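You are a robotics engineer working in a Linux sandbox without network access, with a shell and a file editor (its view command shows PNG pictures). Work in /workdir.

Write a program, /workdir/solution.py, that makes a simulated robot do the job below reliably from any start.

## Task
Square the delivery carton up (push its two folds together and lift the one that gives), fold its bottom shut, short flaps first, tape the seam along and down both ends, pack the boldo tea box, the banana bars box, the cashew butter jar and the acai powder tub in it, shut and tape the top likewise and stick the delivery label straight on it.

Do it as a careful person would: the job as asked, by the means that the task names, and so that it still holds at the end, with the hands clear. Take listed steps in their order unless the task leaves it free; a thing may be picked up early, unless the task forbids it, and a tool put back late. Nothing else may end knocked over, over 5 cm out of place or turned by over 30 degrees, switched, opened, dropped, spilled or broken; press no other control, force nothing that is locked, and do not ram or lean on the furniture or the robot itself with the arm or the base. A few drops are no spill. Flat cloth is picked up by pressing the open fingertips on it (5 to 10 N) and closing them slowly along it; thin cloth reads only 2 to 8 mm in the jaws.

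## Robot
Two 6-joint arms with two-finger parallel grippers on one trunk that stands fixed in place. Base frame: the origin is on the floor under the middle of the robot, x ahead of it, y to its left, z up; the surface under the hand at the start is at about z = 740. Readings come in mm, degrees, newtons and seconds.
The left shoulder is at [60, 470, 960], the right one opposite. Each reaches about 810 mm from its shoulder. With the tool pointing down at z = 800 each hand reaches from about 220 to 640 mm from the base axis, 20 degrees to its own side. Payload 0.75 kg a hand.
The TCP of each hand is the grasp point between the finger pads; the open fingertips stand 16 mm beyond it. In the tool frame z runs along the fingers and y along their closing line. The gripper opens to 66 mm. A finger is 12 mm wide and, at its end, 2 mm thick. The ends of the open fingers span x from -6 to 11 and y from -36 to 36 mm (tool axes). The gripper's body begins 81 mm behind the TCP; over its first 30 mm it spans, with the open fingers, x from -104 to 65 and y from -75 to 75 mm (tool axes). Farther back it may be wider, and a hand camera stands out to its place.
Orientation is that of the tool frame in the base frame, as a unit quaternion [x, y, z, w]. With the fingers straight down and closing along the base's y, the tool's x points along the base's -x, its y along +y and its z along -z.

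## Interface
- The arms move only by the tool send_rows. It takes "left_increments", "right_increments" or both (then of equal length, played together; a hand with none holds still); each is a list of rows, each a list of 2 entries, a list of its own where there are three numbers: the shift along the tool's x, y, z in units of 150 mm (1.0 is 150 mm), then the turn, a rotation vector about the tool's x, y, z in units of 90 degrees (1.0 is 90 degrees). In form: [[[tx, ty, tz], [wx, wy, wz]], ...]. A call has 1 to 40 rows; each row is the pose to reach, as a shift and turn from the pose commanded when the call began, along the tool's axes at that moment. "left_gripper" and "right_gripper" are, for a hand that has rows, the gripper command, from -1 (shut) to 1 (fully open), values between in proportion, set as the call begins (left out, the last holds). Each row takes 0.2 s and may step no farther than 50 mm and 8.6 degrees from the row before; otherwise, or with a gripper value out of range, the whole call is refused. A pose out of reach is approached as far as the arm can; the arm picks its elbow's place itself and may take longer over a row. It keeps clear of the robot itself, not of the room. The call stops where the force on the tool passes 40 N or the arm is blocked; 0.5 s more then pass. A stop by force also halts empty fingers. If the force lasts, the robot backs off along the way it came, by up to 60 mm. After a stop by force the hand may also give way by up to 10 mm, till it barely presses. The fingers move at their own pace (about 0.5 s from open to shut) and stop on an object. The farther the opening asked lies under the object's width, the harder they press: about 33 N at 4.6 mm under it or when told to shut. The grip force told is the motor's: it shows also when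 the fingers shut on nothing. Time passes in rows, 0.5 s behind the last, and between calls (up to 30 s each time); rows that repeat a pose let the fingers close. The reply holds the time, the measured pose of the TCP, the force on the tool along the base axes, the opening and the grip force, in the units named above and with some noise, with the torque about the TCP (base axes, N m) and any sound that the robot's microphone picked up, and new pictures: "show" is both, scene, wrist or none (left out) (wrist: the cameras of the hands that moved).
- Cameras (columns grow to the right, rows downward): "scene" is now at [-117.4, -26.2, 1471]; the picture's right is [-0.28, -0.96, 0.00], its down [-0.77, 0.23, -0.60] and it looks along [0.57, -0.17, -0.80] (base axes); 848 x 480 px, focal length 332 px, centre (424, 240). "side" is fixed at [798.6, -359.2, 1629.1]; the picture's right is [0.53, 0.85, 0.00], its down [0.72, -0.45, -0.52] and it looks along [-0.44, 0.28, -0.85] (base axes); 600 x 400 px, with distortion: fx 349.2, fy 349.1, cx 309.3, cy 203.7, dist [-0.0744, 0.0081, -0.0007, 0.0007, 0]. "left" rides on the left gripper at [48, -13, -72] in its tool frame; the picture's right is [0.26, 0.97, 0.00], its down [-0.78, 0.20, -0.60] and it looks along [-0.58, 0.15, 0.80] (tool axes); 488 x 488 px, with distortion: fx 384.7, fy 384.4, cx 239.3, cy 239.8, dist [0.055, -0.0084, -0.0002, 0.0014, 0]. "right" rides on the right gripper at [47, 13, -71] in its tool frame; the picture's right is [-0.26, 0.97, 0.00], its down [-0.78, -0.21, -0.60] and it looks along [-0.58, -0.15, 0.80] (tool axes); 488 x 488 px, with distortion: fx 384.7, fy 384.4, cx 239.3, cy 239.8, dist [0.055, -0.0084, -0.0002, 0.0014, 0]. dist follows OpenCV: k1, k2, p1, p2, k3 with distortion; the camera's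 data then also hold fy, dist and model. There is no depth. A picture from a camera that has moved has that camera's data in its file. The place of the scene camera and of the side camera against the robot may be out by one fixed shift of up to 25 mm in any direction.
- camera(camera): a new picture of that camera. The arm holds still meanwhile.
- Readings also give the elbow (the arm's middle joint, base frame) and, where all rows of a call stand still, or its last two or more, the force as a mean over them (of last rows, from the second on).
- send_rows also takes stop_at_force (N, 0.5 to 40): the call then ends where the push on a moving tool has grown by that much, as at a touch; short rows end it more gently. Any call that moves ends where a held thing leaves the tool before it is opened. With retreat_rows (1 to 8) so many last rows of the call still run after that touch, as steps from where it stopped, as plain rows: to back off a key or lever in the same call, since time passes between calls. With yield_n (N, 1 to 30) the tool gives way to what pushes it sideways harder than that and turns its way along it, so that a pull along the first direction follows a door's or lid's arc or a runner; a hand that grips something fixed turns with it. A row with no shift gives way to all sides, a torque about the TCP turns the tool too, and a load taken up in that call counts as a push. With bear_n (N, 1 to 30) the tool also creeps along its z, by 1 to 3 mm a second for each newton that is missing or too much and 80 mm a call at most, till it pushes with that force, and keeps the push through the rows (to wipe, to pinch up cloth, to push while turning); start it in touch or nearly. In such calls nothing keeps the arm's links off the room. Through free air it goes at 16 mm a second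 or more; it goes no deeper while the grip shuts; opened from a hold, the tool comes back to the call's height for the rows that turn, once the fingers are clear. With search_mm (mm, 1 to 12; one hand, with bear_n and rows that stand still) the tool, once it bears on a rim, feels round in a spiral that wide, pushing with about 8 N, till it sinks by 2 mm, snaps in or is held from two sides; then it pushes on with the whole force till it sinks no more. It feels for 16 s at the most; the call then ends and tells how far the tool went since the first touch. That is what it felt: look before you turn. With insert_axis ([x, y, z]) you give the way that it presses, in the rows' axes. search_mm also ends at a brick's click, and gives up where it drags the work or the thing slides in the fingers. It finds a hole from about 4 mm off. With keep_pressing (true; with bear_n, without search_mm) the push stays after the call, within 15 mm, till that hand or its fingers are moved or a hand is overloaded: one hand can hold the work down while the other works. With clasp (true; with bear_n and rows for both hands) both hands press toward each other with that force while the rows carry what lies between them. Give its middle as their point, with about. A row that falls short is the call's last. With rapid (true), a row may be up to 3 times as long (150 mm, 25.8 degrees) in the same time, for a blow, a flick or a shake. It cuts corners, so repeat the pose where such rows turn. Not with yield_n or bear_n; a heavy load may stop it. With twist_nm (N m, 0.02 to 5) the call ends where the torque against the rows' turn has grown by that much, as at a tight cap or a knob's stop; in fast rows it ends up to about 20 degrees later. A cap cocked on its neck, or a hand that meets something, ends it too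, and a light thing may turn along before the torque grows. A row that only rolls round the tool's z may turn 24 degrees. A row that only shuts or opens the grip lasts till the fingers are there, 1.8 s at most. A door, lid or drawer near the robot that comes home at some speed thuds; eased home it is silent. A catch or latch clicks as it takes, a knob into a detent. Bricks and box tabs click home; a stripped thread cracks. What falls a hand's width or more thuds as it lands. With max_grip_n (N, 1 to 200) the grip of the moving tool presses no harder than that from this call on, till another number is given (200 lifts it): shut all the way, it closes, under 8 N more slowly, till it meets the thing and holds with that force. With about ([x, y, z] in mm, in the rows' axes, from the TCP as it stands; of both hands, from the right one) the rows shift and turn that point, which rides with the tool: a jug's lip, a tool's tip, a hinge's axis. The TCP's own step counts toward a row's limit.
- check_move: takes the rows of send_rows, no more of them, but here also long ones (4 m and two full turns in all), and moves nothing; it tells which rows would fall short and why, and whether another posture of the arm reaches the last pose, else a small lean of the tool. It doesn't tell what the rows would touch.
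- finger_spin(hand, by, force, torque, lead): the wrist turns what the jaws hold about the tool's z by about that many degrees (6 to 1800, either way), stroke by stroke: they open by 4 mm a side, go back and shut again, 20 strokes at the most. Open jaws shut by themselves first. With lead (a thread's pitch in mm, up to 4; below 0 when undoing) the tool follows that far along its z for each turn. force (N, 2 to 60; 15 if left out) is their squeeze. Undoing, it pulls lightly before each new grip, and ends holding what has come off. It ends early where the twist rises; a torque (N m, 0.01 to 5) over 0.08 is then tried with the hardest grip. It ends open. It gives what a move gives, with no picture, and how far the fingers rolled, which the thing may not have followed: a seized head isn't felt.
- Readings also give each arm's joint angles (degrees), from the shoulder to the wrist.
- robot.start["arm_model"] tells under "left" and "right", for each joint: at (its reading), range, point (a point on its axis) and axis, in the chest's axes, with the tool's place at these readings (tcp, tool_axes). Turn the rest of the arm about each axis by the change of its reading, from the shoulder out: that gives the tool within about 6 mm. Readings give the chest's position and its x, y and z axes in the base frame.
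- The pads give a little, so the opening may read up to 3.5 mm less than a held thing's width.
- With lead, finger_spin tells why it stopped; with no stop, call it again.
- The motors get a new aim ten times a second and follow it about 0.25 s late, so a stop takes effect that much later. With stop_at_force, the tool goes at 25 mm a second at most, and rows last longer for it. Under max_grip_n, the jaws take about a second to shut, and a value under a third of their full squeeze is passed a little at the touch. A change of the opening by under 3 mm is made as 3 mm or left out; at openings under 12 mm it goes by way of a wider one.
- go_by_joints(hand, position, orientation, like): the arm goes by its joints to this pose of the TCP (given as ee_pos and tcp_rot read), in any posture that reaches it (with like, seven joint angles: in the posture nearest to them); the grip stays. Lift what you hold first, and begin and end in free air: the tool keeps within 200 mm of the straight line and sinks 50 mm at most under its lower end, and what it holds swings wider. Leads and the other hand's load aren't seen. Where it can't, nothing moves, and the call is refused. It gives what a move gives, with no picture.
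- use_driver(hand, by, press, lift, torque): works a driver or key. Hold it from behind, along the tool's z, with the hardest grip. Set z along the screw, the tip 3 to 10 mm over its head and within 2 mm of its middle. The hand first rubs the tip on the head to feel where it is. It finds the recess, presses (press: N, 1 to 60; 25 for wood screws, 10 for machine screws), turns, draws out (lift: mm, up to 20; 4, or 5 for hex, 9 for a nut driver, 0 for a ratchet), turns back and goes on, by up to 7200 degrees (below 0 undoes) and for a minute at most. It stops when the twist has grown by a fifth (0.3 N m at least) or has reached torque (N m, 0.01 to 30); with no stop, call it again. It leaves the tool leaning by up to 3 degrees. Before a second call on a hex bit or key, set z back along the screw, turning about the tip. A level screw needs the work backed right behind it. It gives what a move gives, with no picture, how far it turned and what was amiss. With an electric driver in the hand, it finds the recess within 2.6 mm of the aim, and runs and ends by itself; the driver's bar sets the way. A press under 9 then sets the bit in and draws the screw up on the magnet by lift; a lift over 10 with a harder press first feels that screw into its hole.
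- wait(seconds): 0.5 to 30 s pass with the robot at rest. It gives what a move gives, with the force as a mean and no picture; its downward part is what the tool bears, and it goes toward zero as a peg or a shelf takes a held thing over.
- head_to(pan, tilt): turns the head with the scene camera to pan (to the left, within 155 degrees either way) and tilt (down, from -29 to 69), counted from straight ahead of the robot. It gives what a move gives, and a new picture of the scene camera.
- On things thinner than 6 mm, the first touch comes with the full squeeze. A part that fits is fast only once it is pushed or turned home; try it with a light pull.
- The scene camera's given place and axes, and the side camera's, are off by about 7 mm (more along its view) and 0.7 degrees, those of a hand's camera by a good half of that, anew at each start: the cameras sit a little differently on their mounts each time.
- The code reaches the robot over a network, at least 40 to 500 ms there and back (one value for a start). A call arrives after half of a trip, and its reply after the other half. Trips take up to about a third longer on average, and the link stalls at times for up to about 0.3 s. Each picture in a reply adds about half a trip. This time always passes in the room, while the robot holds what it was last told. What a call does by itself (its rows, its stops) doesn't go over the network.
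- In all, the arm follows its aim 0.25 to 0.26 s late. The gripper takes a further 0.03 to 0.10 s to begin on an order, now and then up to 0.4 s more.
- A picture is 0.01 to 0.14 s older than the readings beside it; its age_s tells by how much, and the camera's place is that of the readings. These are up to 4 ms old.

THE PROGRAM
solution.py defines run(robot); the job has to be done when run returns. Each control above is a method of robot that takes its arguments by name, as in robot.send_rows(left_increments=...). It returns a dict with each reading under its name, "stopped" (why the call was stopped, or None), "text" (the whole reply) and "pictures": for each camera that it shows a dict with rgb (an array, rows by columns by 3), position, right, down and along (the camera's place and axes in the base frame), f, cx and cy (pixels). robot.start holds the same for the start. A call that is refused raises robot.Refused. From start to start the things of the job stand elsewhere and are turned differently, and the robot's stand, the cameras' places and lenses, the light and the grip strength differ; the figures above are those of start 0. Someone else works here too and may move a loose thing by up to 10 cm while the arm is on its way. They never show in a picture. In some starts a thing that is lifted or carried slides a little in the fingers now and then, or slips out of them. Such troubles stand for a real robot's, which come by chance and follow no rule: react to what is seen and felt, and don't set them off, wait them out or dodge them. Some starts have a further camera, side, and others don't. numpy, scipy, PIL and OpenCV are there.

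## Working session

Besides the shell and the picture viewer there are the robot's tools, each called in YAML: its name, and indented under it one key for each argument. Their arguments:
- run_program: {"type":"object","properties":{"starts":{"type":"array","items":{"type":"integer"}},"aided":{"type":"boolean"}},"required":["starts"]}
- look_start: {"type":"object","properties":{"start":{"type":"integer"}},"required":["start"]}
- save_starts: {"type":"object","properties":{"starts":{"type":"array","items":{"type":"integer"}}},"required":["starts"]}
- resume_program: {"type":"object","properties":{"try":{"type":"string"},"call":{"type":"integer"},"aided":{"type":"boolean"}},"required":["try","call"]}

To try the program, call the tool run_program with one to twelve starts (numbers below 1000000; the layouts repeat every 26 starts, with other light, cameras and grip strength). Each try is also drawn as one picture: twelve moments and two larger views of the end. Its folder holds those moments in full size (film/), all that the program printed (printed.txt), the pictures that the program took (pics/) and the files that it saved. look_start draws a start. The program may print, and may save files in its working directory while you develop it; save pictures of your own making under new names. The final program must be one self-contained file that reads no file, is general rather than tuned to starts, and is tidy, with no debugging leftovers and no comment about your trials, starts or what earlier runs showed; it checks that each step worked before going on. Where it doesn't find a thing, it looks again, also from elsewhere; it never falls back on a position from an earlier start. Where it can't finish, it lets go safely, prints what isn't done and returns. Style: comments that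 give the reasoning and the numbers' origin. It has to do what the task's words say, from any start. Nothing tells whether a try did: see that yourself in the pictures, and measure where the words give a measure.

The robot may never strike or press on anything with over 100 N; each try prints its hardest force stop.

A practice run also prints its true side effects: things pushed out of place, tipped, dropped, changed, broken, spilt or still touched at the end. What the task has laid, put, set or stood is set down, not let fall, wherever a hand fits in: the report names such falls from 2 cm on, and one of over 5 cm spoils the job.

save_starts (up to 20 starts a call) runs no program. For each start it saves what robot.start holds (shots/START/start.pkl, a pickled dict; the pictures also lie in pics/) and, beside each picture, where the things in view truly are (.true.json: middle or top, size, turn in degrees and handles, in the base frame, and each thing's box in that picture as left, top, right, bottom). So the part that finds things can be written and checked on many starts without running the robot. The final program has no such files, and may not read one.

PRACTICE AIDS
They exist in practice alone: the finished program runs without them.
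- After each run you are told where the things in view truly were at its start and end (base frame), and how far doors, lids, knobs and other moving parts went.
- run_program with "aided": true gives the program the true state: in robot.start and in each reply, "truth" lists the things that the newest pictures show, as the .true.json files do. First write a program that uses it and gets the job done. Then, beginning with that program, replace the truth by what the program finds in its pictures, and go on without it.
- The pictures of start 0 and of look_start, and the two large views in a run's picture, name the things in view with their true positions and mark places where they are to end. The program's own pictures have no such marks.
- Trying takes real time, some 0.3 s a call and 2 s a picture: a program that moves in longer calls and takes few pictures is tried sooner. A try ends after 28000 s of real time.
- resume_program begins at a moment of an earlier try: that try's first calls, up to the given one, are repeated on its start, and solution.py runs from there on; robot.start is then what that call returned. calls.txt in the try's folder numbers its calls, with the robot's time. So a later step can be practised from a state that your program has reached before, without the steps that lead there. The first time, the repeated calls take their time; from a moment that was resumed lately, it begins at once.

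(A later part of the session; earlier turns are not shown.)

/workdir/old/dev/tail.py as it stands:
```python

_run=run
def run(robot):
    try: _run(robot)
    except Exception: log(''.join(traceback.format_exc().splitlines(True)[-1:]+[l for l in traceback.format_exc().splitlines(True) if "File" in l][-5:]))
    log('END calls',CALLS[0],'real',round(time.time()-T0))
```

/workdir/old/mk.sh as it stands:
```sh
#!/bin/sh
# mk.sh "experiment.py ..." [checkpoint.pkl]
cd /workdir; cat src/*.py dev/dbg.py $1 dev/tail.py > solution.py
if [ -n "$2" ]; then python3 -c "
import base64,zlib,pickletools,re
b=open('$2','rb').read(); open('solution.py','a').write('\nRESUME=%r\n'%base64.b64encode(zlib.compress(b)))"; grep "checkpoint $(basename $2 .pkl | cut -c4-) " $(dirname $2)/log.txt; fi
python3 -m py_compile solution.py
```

```bash
cd /workdir && wc -l src/*.py && ls runs | tail -8 && cat mk.sh
```

```text
   240 src/10_geom.py
   197 src/20_rig.py
   276 src/25_room.py
   169 src/30_sight.py
   137 src/35_fit.py
    85 src/40_things.py
   353 src/45_ways.py
   234 src/50_bench.py
   489 src/60_job.py
  2180 total
079_start2
079_start8
080_start14
080_start8
081_start0
081_start14
081_start19
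081_start8
#!/bin/sh
# [UPTO=n] [SNAP=0] [LIMIT=s] mk.sh [runs/X/ckN.pkl ...] : development build of solution.py
cd /workdir; cat src/*.py dev/dbg.py $EXTRA > solution.py; echo "UPTO,SNAP,LIMIT=${UPTO:-99},${SNAP:-1},${LIMIT:-6000}" >> solution.py
if [ -n "$1" ]; then python3 -c "
import base64,zlib,pickle,sys
B=[open(f,'rb').read() for f in sys.argv[1:]]; open('solution.py','a').write('RESUME=%r\n'%base64.b64encode(zlib.compress(pickle.dumps(B)))); print('resume at calls',[pickle.loads(b)[1] for b in B])" "$@"; fi
python3 -m py_compile solution.py
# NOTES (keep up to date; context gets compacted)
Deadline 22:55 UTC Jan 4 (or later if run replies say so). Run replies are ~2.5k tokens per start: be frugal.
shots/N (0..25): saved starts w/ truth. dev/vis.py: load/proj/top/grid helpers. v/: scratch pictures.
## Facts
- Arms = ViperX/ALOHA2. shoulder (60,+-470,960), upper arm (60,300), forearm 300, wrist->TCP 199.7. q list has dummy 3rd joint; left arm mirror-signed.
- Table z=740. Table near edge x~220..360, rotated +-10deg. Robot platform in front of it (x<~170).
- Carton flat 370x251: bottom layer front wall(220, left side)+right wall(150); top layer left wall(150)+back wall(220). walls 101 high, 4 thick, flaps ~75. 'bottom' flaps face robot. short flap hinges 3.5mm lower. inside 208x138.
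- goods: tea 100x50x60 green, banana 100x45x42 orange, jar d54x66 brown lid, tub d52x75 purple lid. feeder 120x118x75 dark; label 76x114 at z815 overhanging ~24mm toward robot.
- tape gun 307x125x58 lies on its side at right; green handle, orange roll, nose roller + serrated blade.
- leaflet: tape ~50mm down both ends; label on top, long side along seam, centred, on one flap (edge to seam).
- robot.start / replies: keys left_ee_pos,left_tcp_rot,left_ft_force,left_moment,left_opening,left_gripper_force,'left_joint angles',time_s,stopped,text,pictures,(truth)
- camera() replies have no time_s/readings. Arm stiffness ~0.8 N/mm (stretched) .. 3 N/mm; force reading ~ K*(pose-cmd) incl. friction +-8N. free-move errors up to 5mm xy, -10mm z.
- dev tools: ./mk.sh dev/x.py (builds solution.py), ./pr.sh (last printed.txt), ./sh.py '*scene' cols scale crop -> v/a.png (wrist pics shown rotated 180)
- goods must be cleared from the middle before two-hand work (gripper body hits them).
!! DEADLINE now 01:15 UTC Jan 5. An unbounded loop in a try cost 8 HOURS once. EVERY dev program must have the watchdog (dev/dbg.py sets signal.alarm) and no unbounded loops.
```

```bash
cd /workdir && cat src/60_job.py
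```

```text
# ------------------------------------------------------------------- the job
# Where the carton stands (y, and the seam's yaw), from the arms' lengths: for
# folding and taping both hands reach it there, for packing the right one reaches
# down into it. It stands as near as x = 430, or as the table's edge allows.
FOLDING, PACKING, TURNED = (-135, -27), (-280, -27), (-220, 35)
NEAREST = 430.0
GENTLE = 24.0  # N of grip that hold the goods and leave a light box whole


class Job(Bench):
    def __init__(self, robot):
        super().__init__(robot)
        self.carton = Thing("carton", lying_carton, (-145, -35), (0,))
        self.gun = Thing("tape gun", gun_shape)
        self.feeder = Thing("label feeder", feeder_shape)
        self.leaflet = Thing("leaflet", leaflet_shape, (-45, 45))
        self.berths = {Good("boldo tea box", (100, 50, 60), "green"): Berth(20, 20, 13, 8, 16, -46, 16),
                       Good("banana bars box", (100, 45, 42), "yellow"): Berth(16, 20, 9, 12, 12, 36, 16),
                       Good("cashew butter jar", (54, 54, 66), "brown", 25): Berth(17, 0, 22, 0, 0, -4, -37),
                       Good("acai powder tub", (52, 52, 75), "purple", 24.4): Berth(22, 0, 22, 0, 0, -4, 37)}
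        self.loose_goods = list(self.berths)

    # -- getting ready
    def survey(self):
        """Calibrate, and find everything."""
        views = self.calibrate()
        self.find_table(views[0])
        things = [self.carton, self.leaflet, self.gun, self.feeder, *self.loose_goods]
        for thing in things:
            thing.state = vec(0, 0, TABLE + GUN_HALF * (thing is self.gun), 0, *[FLAT] * len(thing.loose))
            if self.search(thing, views[0]):
                self.things.append(thing)
        self.find(*things)
        self.refit(self.carton, views, rise=8)
        self.refit(self.carton, views, rise=8)
        self.top = self.carton.state[2]
        for thing in things[1:]:
            thing.state[2] += self.top - TABLE
            self.refit(thing, views, rise=2)

    def station(self, y, yaw, z=None):
        """A state for the standing carton, with a corner at most 10 mm over the table's edge."""
        corners = np.array([rot_z(yaw) @ vec(-END, side * SIDE, 0) for side in (-1, 1)])
        x = next((x for x in np.arange(NEAREST, 520, 5) if self.inside_table(corners + (x, y, 0)).min() > -10), 520)
        return vec(x, y, self.carton.state[2] if z is None else z, yaw)

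    # -- moving goods about
    def shift(self, good, hand, spots, suits):
        """Set a good down at the first of some spots that is free and suits; tells whether there is one."""
        opening, depth = good.opening, min(28, good.size[2] - 18)
        others = self.obstacles((good, "table"))
        spots = np.c_[spots, np.full(len(spots), good.state[2])]
        spots = spots[(self.inside_table(spots) > 45) & (gaps_to(spots + 8 * Z, others) > good.size[1] / 2 + 28)]

        def put_ways(grasp):
            held_at = atan2(grasp[1][1, 2], grasp[1][0, 2])
            for spot, yaw in itertools.product(spots, (0, -25, 25)):
                state = np.r_[spot, bearing(hand, spot) + yaw - held_at]
                spheres = filling(good.at(state))
                if self.inside_table(spheres).min() > 27 and gap_between(spheres, others) > 25 and suits(state):
                    yield put_legs(compose((spot, rot_z(state[3])), grasp), depth + 25)

        for lean in (45, 30, 58, 15):
            try:
                pick = self.choose(hand, pick_ways(good, hand, lean, depth), good, opening, (good,))
                ways = itertools.islice(put_ways(pick.legs["down"].poses[0]), 60)
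                put = self.choose(hand, ways, None, opening, (good,), least=8)
            except Trouble:
                continue
            self.take(pick, good.size[1] - 2, GENTLE, 0.1)
            self.set_down(put)
            self.find(good)
            return True
        return False

    def bring(self, good, hand, to, can_take):
        """One hand sets a good down where the other can take it."""
        spots = cells_round((420, 0), (200, 160), 20)
        return self.shift(good, hand, spots[np.argsort(np.linalg.norm(spots - SHOULDER[to][:2], axis=1))],
                          lambda state: good.allows(state, can_take))

    def make_room(self, *swept, but=None):
        """Set the goods aside that stand within some spheres."""
        spheres = np.vstack(swept)
        spheres = spheres[spheres[:, 2] - spheres[:, 3] < self.top + 110]

        def aside(good, hand):
            side = np.sign(SHOULDER[hand][1])
            spots = cells_round((420, 280 if hand == "left" else -800), (200, 260), 20)
            spots = spots[gaps_to(np.c_[spots, np.full(len(spots), self.top + 30)], self.gun.parts) > 110]
            return self.shift(good, hand, spots[np.argsort(np.linalg.norm(spots - (420, 480 * side), axis=1))],
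                              lambda state: gap_between(spheres, good.at(state)) > 30
                              and (hand == "left" or good.allows(state, lambda: self.packing_pick(good, 10))))

        def across(good, hand):
            return self.bring(good, hand, "left", lambda: self.choose(
                "left", pick_ways(good, "left", 45, 24), good, WIDE, (good,), least=8))
        for _ in range(8):
            goods = [good for good in self.loose_goods
                     if good is not but and len(spheres) and gap_between(spheres, good.parts) < 14]
            if not goods:
                return
            self.park(*HANDS)
            goods.sort(key=lambda good: -good.state[1])
            if not any(move(good, hand) for move, hand in ((aside, "left"), (aside, "right"), (across, "right")) for good in goods):
                break
        raise Trouble("the goods leave no room to work")

    def plan(self, hand, ways, thing=None, opening=None, skip=(), **limits):
        """Choose a way, if need be one from which goods have to be set aside first."""
        ways = list(ways)
        try:
            return self.choose(hand, ways, thing, opening, skip, **limits)
        except Trouble:
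            return self.choose(hand, ways, thing, opening, (*skip, *self.loose_goods), **limits)

    # -- squaring up
    def squaring_ways(self, least=3):
        """Both hands' ways to open the carton where it lies, and the room that this and standing it up take."""
        carton, skip = self.carton, (self.carton, "table", *HANDS)
        if abs(carton.state[3] + 90) > 19:
            raise Trouble("the carton lies askew")
        left = self.plan("left", flat_left_ways(), carton, 0, skip, least=least)
        right = self.plan("right", flat_right_ways(), carton, 50, skip, least=least)
        _, _, swept = self.tip_up_way(np.r_[carton.state[:4], 90], least)
        return left, right, np.vstack([self.swept(left), self.swept(right), swept])

    def drag(self):
        """Pull the flat carton toward a place where both hands reach its folds."""
        carton, start = self.carton, self.carton.state
        fixed = self.obstacles((carton, "table", *self.loose_goods))
        room = min(10, gap_between(filling(carton.parts), fixed) - 3)
        for y, yaw, ahead in options((-160, -135, -190, -110, -215, -85), (-90, -83, -97, -76, -104), (0, -20, 20, -35)):
            x = max(NEAREST + 10, NEAREST + 105 - self.inside_table(vec(NEAREST, y - 40))) + ahead
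            goal = vec(x, y, start[2], yaw, FLAT)
            there = gap_between(filling(carton.at(goal)), fixed) > 10 and carton.allows(goal, lambda: self.squaring_ways(9))
            if not there:
                continue
            pulls = {x: pulled(start, goal, x) for x in range(-75, 230, 15)}
            for x in sorted(pulls, key=lambda x: abs(pulls[x][-1][3] - goal[3])):
                swept = np.vstack([filling(carton.at(state)) for state in pulls[x][1:]])
                way = possible(self.plan, "right", pull_ways(pulls[x], x), None, 0, (carton, "table"))
                if way and gap_between(swept, fixed) > room:
                    self.make_room(swept, self.swept(way), there[2])
                    self.travel(way)
                    self.confirm(carton)
                    self.do("slide away", way)
                    carton.state = pulls[x][-1]
                    self.park("right")
                    return self.follow(carton, 60)
        raise Trouble("there is no place to square the carton up")

    def confirm(self, thing):
        """Make sure that no one has moved a thing since it was last seen."""
        before = thing.state.copy()
        if not self.refit(thing, self.look("scene")) or norm(thing.state[:2] - before[:2]) > 6:
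            raise Trouble(f"the {thing.name} has been moved")

    def fingertip(self, hand):
        """Where the end of a hand's lower finger is."""
        p, R = self.pose(hand)
        return p + TIP * R[:, 2] - (self.opening(hand) / 2 + 1) * np.sign(R[2, 1]) * R[:, 1]

    def span(self):
        return norm(self.fingertip("left") - self.fingertip("right"))

    def meet_fold(self, right, height):
        """Bring the right fingertip to the fold; the soft joints miss alike each time, so a second go makes up for it."""
        for _ in range(4):
            self.do("level meet", right)
            low = height - self.fingertip("right")[2]
            if abs(low) < 1.3:
                return
            right.offset = right.offset + 0.8 * low * Z

    def break_open(self, left, right):
        """Push the folds together and begin to lift the right one; tells whether it gave."""
        self.do("squeeze", left, right)
        before = self.span()
        for push in ("start", "harder", "hardest"):
            if self.span() < LONG + SHORT - 12:
                break
            self.do(push, left, right)
            if 3 < before - self.span() < 18:  # at 24 degrees the folds are 8 mm nearer
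                return True
        return False

    def square(self):
        """Open the flat carton; then take its walls past square so that they stay."""
        carton = self.carton
        for _ in range(5):
            if not possible(self.squaring_ways):
                self.drag()
        left, right, swept = self.squaring_ways()
        self.make_room(swept)
        self.reach(left, right)
        self.do("touch", left, right)
        table = self.fingertip("right")[2]
        right.offset = (table - self.top + 1) * Z
        self.do("meet", left)
        self.meet_fold(right, table + 9)  # the crease's height; 4 mm lower the finger slides under
        if not self.break_open(left, right):
            self.do("meet over", left, right)
            raise Trouble("the flat carton does not open")
        self.do("rise stand", left, right)
        self.do("hold", right)
        self.do("away", left)
        carton.state[4], carton.loose = 85, (6,)
        self.park("left")
        self.follow(carton, 16)
        right.offset = (table - self.top - 1.5) * Z
        self.do("past", right)
        self.call("wait", seconds=10)  # the creases set in about that time
        self.do("back ease away", right)
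        carton.state[4] = 87
        self.follow(carton, 16)
        if abs(carton.state[4] - 90) > 14:
            raise Trouble("the carton does not stay square")

    def tip_up_way(self, state, least=0):
        goal = self.station(*FOLDING, self.top + FLAP + HIGH)
        path = tip_up_path(state, goal)
        way = self.plan("right", tip_up_ways(path, state[4]), None, 40, (self.carton, "left"), least=least)
        return goal, way, np.vstack([self.swept(way), *(filling(placed(carton_parts((0,) * 4, 0, 90), pose)) for pose in path)])

    def stand_up(self):
        """Stand the carton bottom up where it is to be folded."""
        carton = self.carton
        goal, way, swept = self.tip_up_way(carton.state)
        self.make_room(swept)
        self.travel(way)
        self.confirm(carton)
        self.pinch(way)
        self.do("carry down", way)
        self.grip(right=40)
        self.do("away", way)
        carton.shape, carton.yaws, carton.loose = standing_carton, (-100, 80), (5, 5, 5, 5, 0)
        carton.state = np.r_[goal, np.zeros(5)]
        self.follow(carton, 32)

    def pinch(self, way):
        self.do("pinch", way)
        self.grip(rows=4, **{way.hand: 0})
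        if not 1 < self.opening(way.hand) < 9:
            raise Trouble("the fingers missed the flap")

    def steer(self, y, yaw, depth=40):
        """Slide the open carton to a station."""
        carton, goal = self.carton, self.station(y, yaw)
        for _ in range(3):
            off = goal - carton.state[:4]
            if norm(off[:2]) < 18 and abs(off[3]) < 6:
                return
            states = np.linspace(carton.state, np.r_[goal, carton.state[4:]], 5)
            way = self.plan("right", steer_ways([(state[:3], rot_z(state[3])) for state in states], depth), None, 36, (carton,))
            self.make_room(self.swept(way), *(filling(carton.at(state)) for state in states))
            self.travel(way)
            self.confirm(carton)
            self.pinch(way)
            self.do("slide", way)
            self.grip(right=36)
            self.do("away", way)
            carton.state = states[-1]
            self.follow(carton, 40)

    # -- shutting an end
    def see_flaps(self, *expected):
        self.carton.state[4:8] = expected
        self.follow(self.carton, 20)

    def shut(self):
        """Fold the upper end's flaps in, the short ones first. They spring half open again, but stay in order."""
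        carton = self.carton
        self.steer(*FOLDING, 40 if self.loose_goods else 64)
        near = self.plan("left", fold_near_ways(), carton, 36, (NEAR, "right"))
        far = self.plan("right", fold_far_ways(), carton, 44, (FAR, NEAR, "left"), least=-3)
        self.make_room(self.swept(near), self.swept(far))
        self.reach(near, far)
        self.do("near", near, far)
        self.settle(*HANDS)
        self.do("tip lean flat", near, far)
        self.do("away", far)
        self.see_flaps(54, 0, 94, 0)
        hold = self.choose("right", hold_shorts_ways(), carton, WIDE, (FAR, NEAR), least=-3)
        self.move(dict(right=hold.poses("over")), 25, dict(right=WIDE))
        self.settle("right")
        self.do("press hold", hold)
        self.do("away", near)
        self.see_flaps(90, 0, 90, 0)
        pinch = self.choose("left", break_left_ways(), carton, 30, (carton,))
        self.travel(pinch)
        self.pinch(pinch)
        self.do("turn back", pinch)
        self.grip(left=30)
        self.do("away", pinch)
        self.see_flaps(90, 34, 90, 0)
        left = self.choose("left", fold_left_ways(), carton, WIDE, (carton,))
        self.travel(left)
        self.do("down near", left)
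        self.do("away", hold)
        self.see_flaps(90, 90, 90, 0)
        right = self.choose("right", fold_right_ways(), carton, 36, (carton,))
        self.travel(right)
        self.do("near", right)
        self.settle("right")
        self.do("tip lean flat", left, right)
        self.call("wait", seconds=4)
        self.do("away", left, right)
        self.see_flaps(85, 50, 85, 50)

    # -- taping
    def gun_lifts(self):
        """The lifts that keep the gun clear of other things, and the elbow bent under its weight."""
        gun, others = self.gun, self.obstacles((self.gun, "table"))
        room = min(10, gap_between(filling(gun.parts), others) - 3)
        for lift in gun_lifts(unit((SHOULDER["right"] - gun.state[:3]) * (1, 1, 0)) @ gun.pose[1]):
            poses = [compose(gun.pose, pose) for pose in lift[1:]]
            swept = np.vstack([filling(placed(gun_shape(), compose(pose, inverse(GUN_GRASP)))) for pose in poses])
            if max(stretch("right", pose) for pose in poses) < 545 and gap_between(swept, others) > room:
                yield lift

    def take_gun(self):
        ways = (dict(over=leg(shifted(lift[0], 75 * Z)), down=leg(lift[0], pace=20), up=leg(*lift[1:], pace=16))
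                for lift in self.gun_lifts())
        self.take(self.choose("right", ways, self.gun, 45, (self.gun, "table")), 20, 200, GUN_KG)
        self.held["right"] = self.gun, inverse(GUN_GRASP)

    def put_gun_back(self):
        ways = (dict(over=leg(lift[-1]), down=leg(*lift[-2::-1], pace=14), up=leg(shifted(lift[0], 75 * Z), pace=25))
                for lift in self.gun_lifts())
        self.set_down(self.choose("right", ways, self.gun, 45, ("table",), least=0))

    def tape(self):
        """Hold the long flaps down and run one strip from the far wall over the seam down the near wall."""
        carton = self.carton
        hold = self.plan("left", hold_shut_ways(), carton, WIDE, (carton, "right"))
        self.park("right")
        self.reach(hold)
        self.do("near press", hold)
        if self.miss("left")[2] > 8:
            raise Trouble("the flaps do not shut")
        self.see_flaps(90, 90, 90, 90)
        self.find(self.gun)
        self.take_gun()
        self.travel(self.choose("right", [tape_legs(inverse(GUN_GRASP))], carton, None, (carton, "left"), least=-10))
        gun = Way("right", tape_legs(self.check_grip("right", vec(3, 1, 3, 1, 4, 1), "scene", "left")), carton)
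        self.do("behind", gun)
        self.settle("right")
        self.heard = []
        self.do("stick climb ease", gun)
        for _ in range(3):
            self.do("mount", gun)
            if norm(self.miss("right")[:2]) < 6:
                break
            gun.offset = gun.offset + 7 * Z  # it has caught on the edge, so it hangs lower than was thought
        self.do("begin", gun)
        self.do("away", hold)  # from here on the roller keeps the flaps down
        self.park("left")
        self.do("run dip", gun)
        down = self.choose("left", hold_down_ways(), carton, WIDE, (carton,))
        self.travel(down)
        self.do("press", down)
        self.do("dismount lean descend", gun)
        for cut in range(5):
            if "snap" not in self.heard:
                self.do(f"cut{cut}", gun)
        self.do("away", gun)
        self.do("away", down)
        self.park("left")
        self.put_gun_back()
        self.follow(carton)

    # -- packing
    def turn_over(self):
        """Clasp the carton between both hands and turn it onto its bottom."""
        carton = self.carton
        skip = (carton, *HANDS)
        for y, yaw, sense in options((0, -40, 40, -80, 80), (0, 15, -15, 30), (1, -1)):
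            goal = self.station(TURNED[0] + y, TURNED[1] + yaw, self.top + BOARD + HIGH)
            path = turn_over_path(carton, goal, sense)
            swept = np.vstack([filling(placed(carton_parts((90,) * 4, 0, 90), pose)) for _, pose in path])
            try:
                if gap_between(swept, self.obstacles((carton, "table", *self.loose_goods))) > 10:
                    ways = [self.plan(hand, clasp_ways(path, hand), None, WIDE, skip) for hand in HANDS]
                    break
            except Trouble:
                pass
        else:
            raise Trouble("the hands have no room to turn the carton over")
        self.make_room(swept, *map(self.swept, ways))
        self.travel(*ways)
        self.confirm(carton)
        self.settle(*HANDS)
        self.do("meet", *ways)
        left, right = (way.poses("turn") for way in ways)
        for first, last, pace in ((0, 1, 8), (1, 2, 8), (2, 4, 25), (4, 6, 25), (6, 9, 25), (9, 10, 25), (10, 11, 6)):
            clasp = 14 * unit(right[last - 1][0] - left[last - 1][0])
            self.move(dict(left=left[first:last], right=right[first:last]), pace, push=dict(left=clasp, right=-clasp))
        self.do("away", *ways)
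        carton.state = np.r_[goal, 0, 0, 0, 0, 90]
        self.park(*HANDS)
        self.follow(carton, 40)

    def packing_pick(self, good, least=4):
        berth = self.berths[good]
        return self.choose("right", pick_ways(good, "right", berth.lean, berth.depth, berth.ahead, (-90,)),
                           good, good.opening, (good, "left"), least=least)

    def pack(self, good):
        """The right hand lowers a good into the carton; the left one first brings it within its reach."""
        carton, berth = self.carton, self.berths[good]
        self.steer(*PACKING)

        def fetch():
            return self.bring(good, "left", "right", lambda: self.packing_pick(good, 10))
        if not possible(self.packing_pick, good):
            self.park("right")
            if not fetch():
                way = self.plan("left", pick_ways(good, "left", 45, 24), good, good.opening, (good,))
                self.make_room(self.swept(way), but=good)
                fetch()
        self.take(self.packing_pick(good), good.size[1] - 2, GENTLE, 0.1)
        end = compose(berth_pose(good, berth), tip_at(vec(berth.ahead, 0, good.size[2] - berth.depth), leaning(X, berth.lean, -90)))
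        legs = dict(over=leg(shifted(end, 198 * Z)), near=leg(shifted(end, 80 * Z), pace=25), down=leg(end, pace=12),
                    up=leg(shifted(end, 50 * Z), pace=15), away=leg(shifted(end, 170 * Z), pace=35))
        way = self.choose("right", [legs], carton, None, (carton,))
        self.reach(way)
        self.do("near", way)
        self.settle("right")
        self.do("down", way)
        self.let_go("right", good.size[1] + 10)
        self.things.remove(good)
        self.loose_goods.remove(good)
        self.do("up away", way)
        self.follow(carton)

    # -- the label
    def label(self):
        """The left hand lays the label on; the right one holds it while the left peels its fingers off, and rubs it."""
        carton = self.carton
        pick = self.choose("left", label_pick_ways(), self.feeder, 24, (self.feeder,))
        self.reach(pick)
        self.do("down", pick)
        self.grip(left=0)
        self.do("up", pick)
        pinch = pick.legs["down"].poses[0]
        hanging = [block(LABEL_AT - 28 * Z, (100, 76, 56))]
        self.held["left"] = Thing("label", lambda: hanging), inverse(pinch)
        lay = self.choose("left", [label_lay_legs(pinch[1], 0)], carton, None, (carton,))
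        self.reach(lay)
        self.do("lay", lay)
        del self.held["left"]
        rub = self.choose("right", label_rub_ways(), carton, 46, (carton, "left"))
        self.travel(rub)
        self.do("press", rub)
        self.grip(left=14)
        self.do("peel away", lay)
        self.park("left")
        self.do("rub away", rub)
        self.park("right")

    def recover(self):
        """Get the hands free and clear, and see afresh where everything is."""
        self.withdraw()
        for hand, (thing, _) in list(self.held.items()):
            self.put_gun_back() if thing is self.gun else self.put_back(hand, WIDE)
        self.find(*self.things)

    def stages(self):
        packing = [(f"pack the {good.name}", lambda good=good: self.pack(good)) for good in self.berths]
        return [("find the things", self.survey), ("square the carton up", self.square), ("stand it bottom up", self.stand_up),
                ("shut the bottom", self.shut), ("tape the bottom", self.tape), ("turn the carton over", self.turn_over),
                *packing, ("shut the top", self.shut), ("tape the top", self.tape), ("stick the label on", self.label)]


def run(robot):
    job = Job(robot)
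    stages, troubles = job.stages(), []
    while stages and len(troubles) < 3:
        try:
            if troubles:
                job.recover()
            stages[0][1]()
            stages, troubles = stages[1:], []
        except Trouble as why:
            troubles.append(why)
    if stages:
        possible(job.recover)
        print(f"Gave up, as {troubles[-1]}. Not done: " + "; ".join(name for name, _ in stages) + ".")
```

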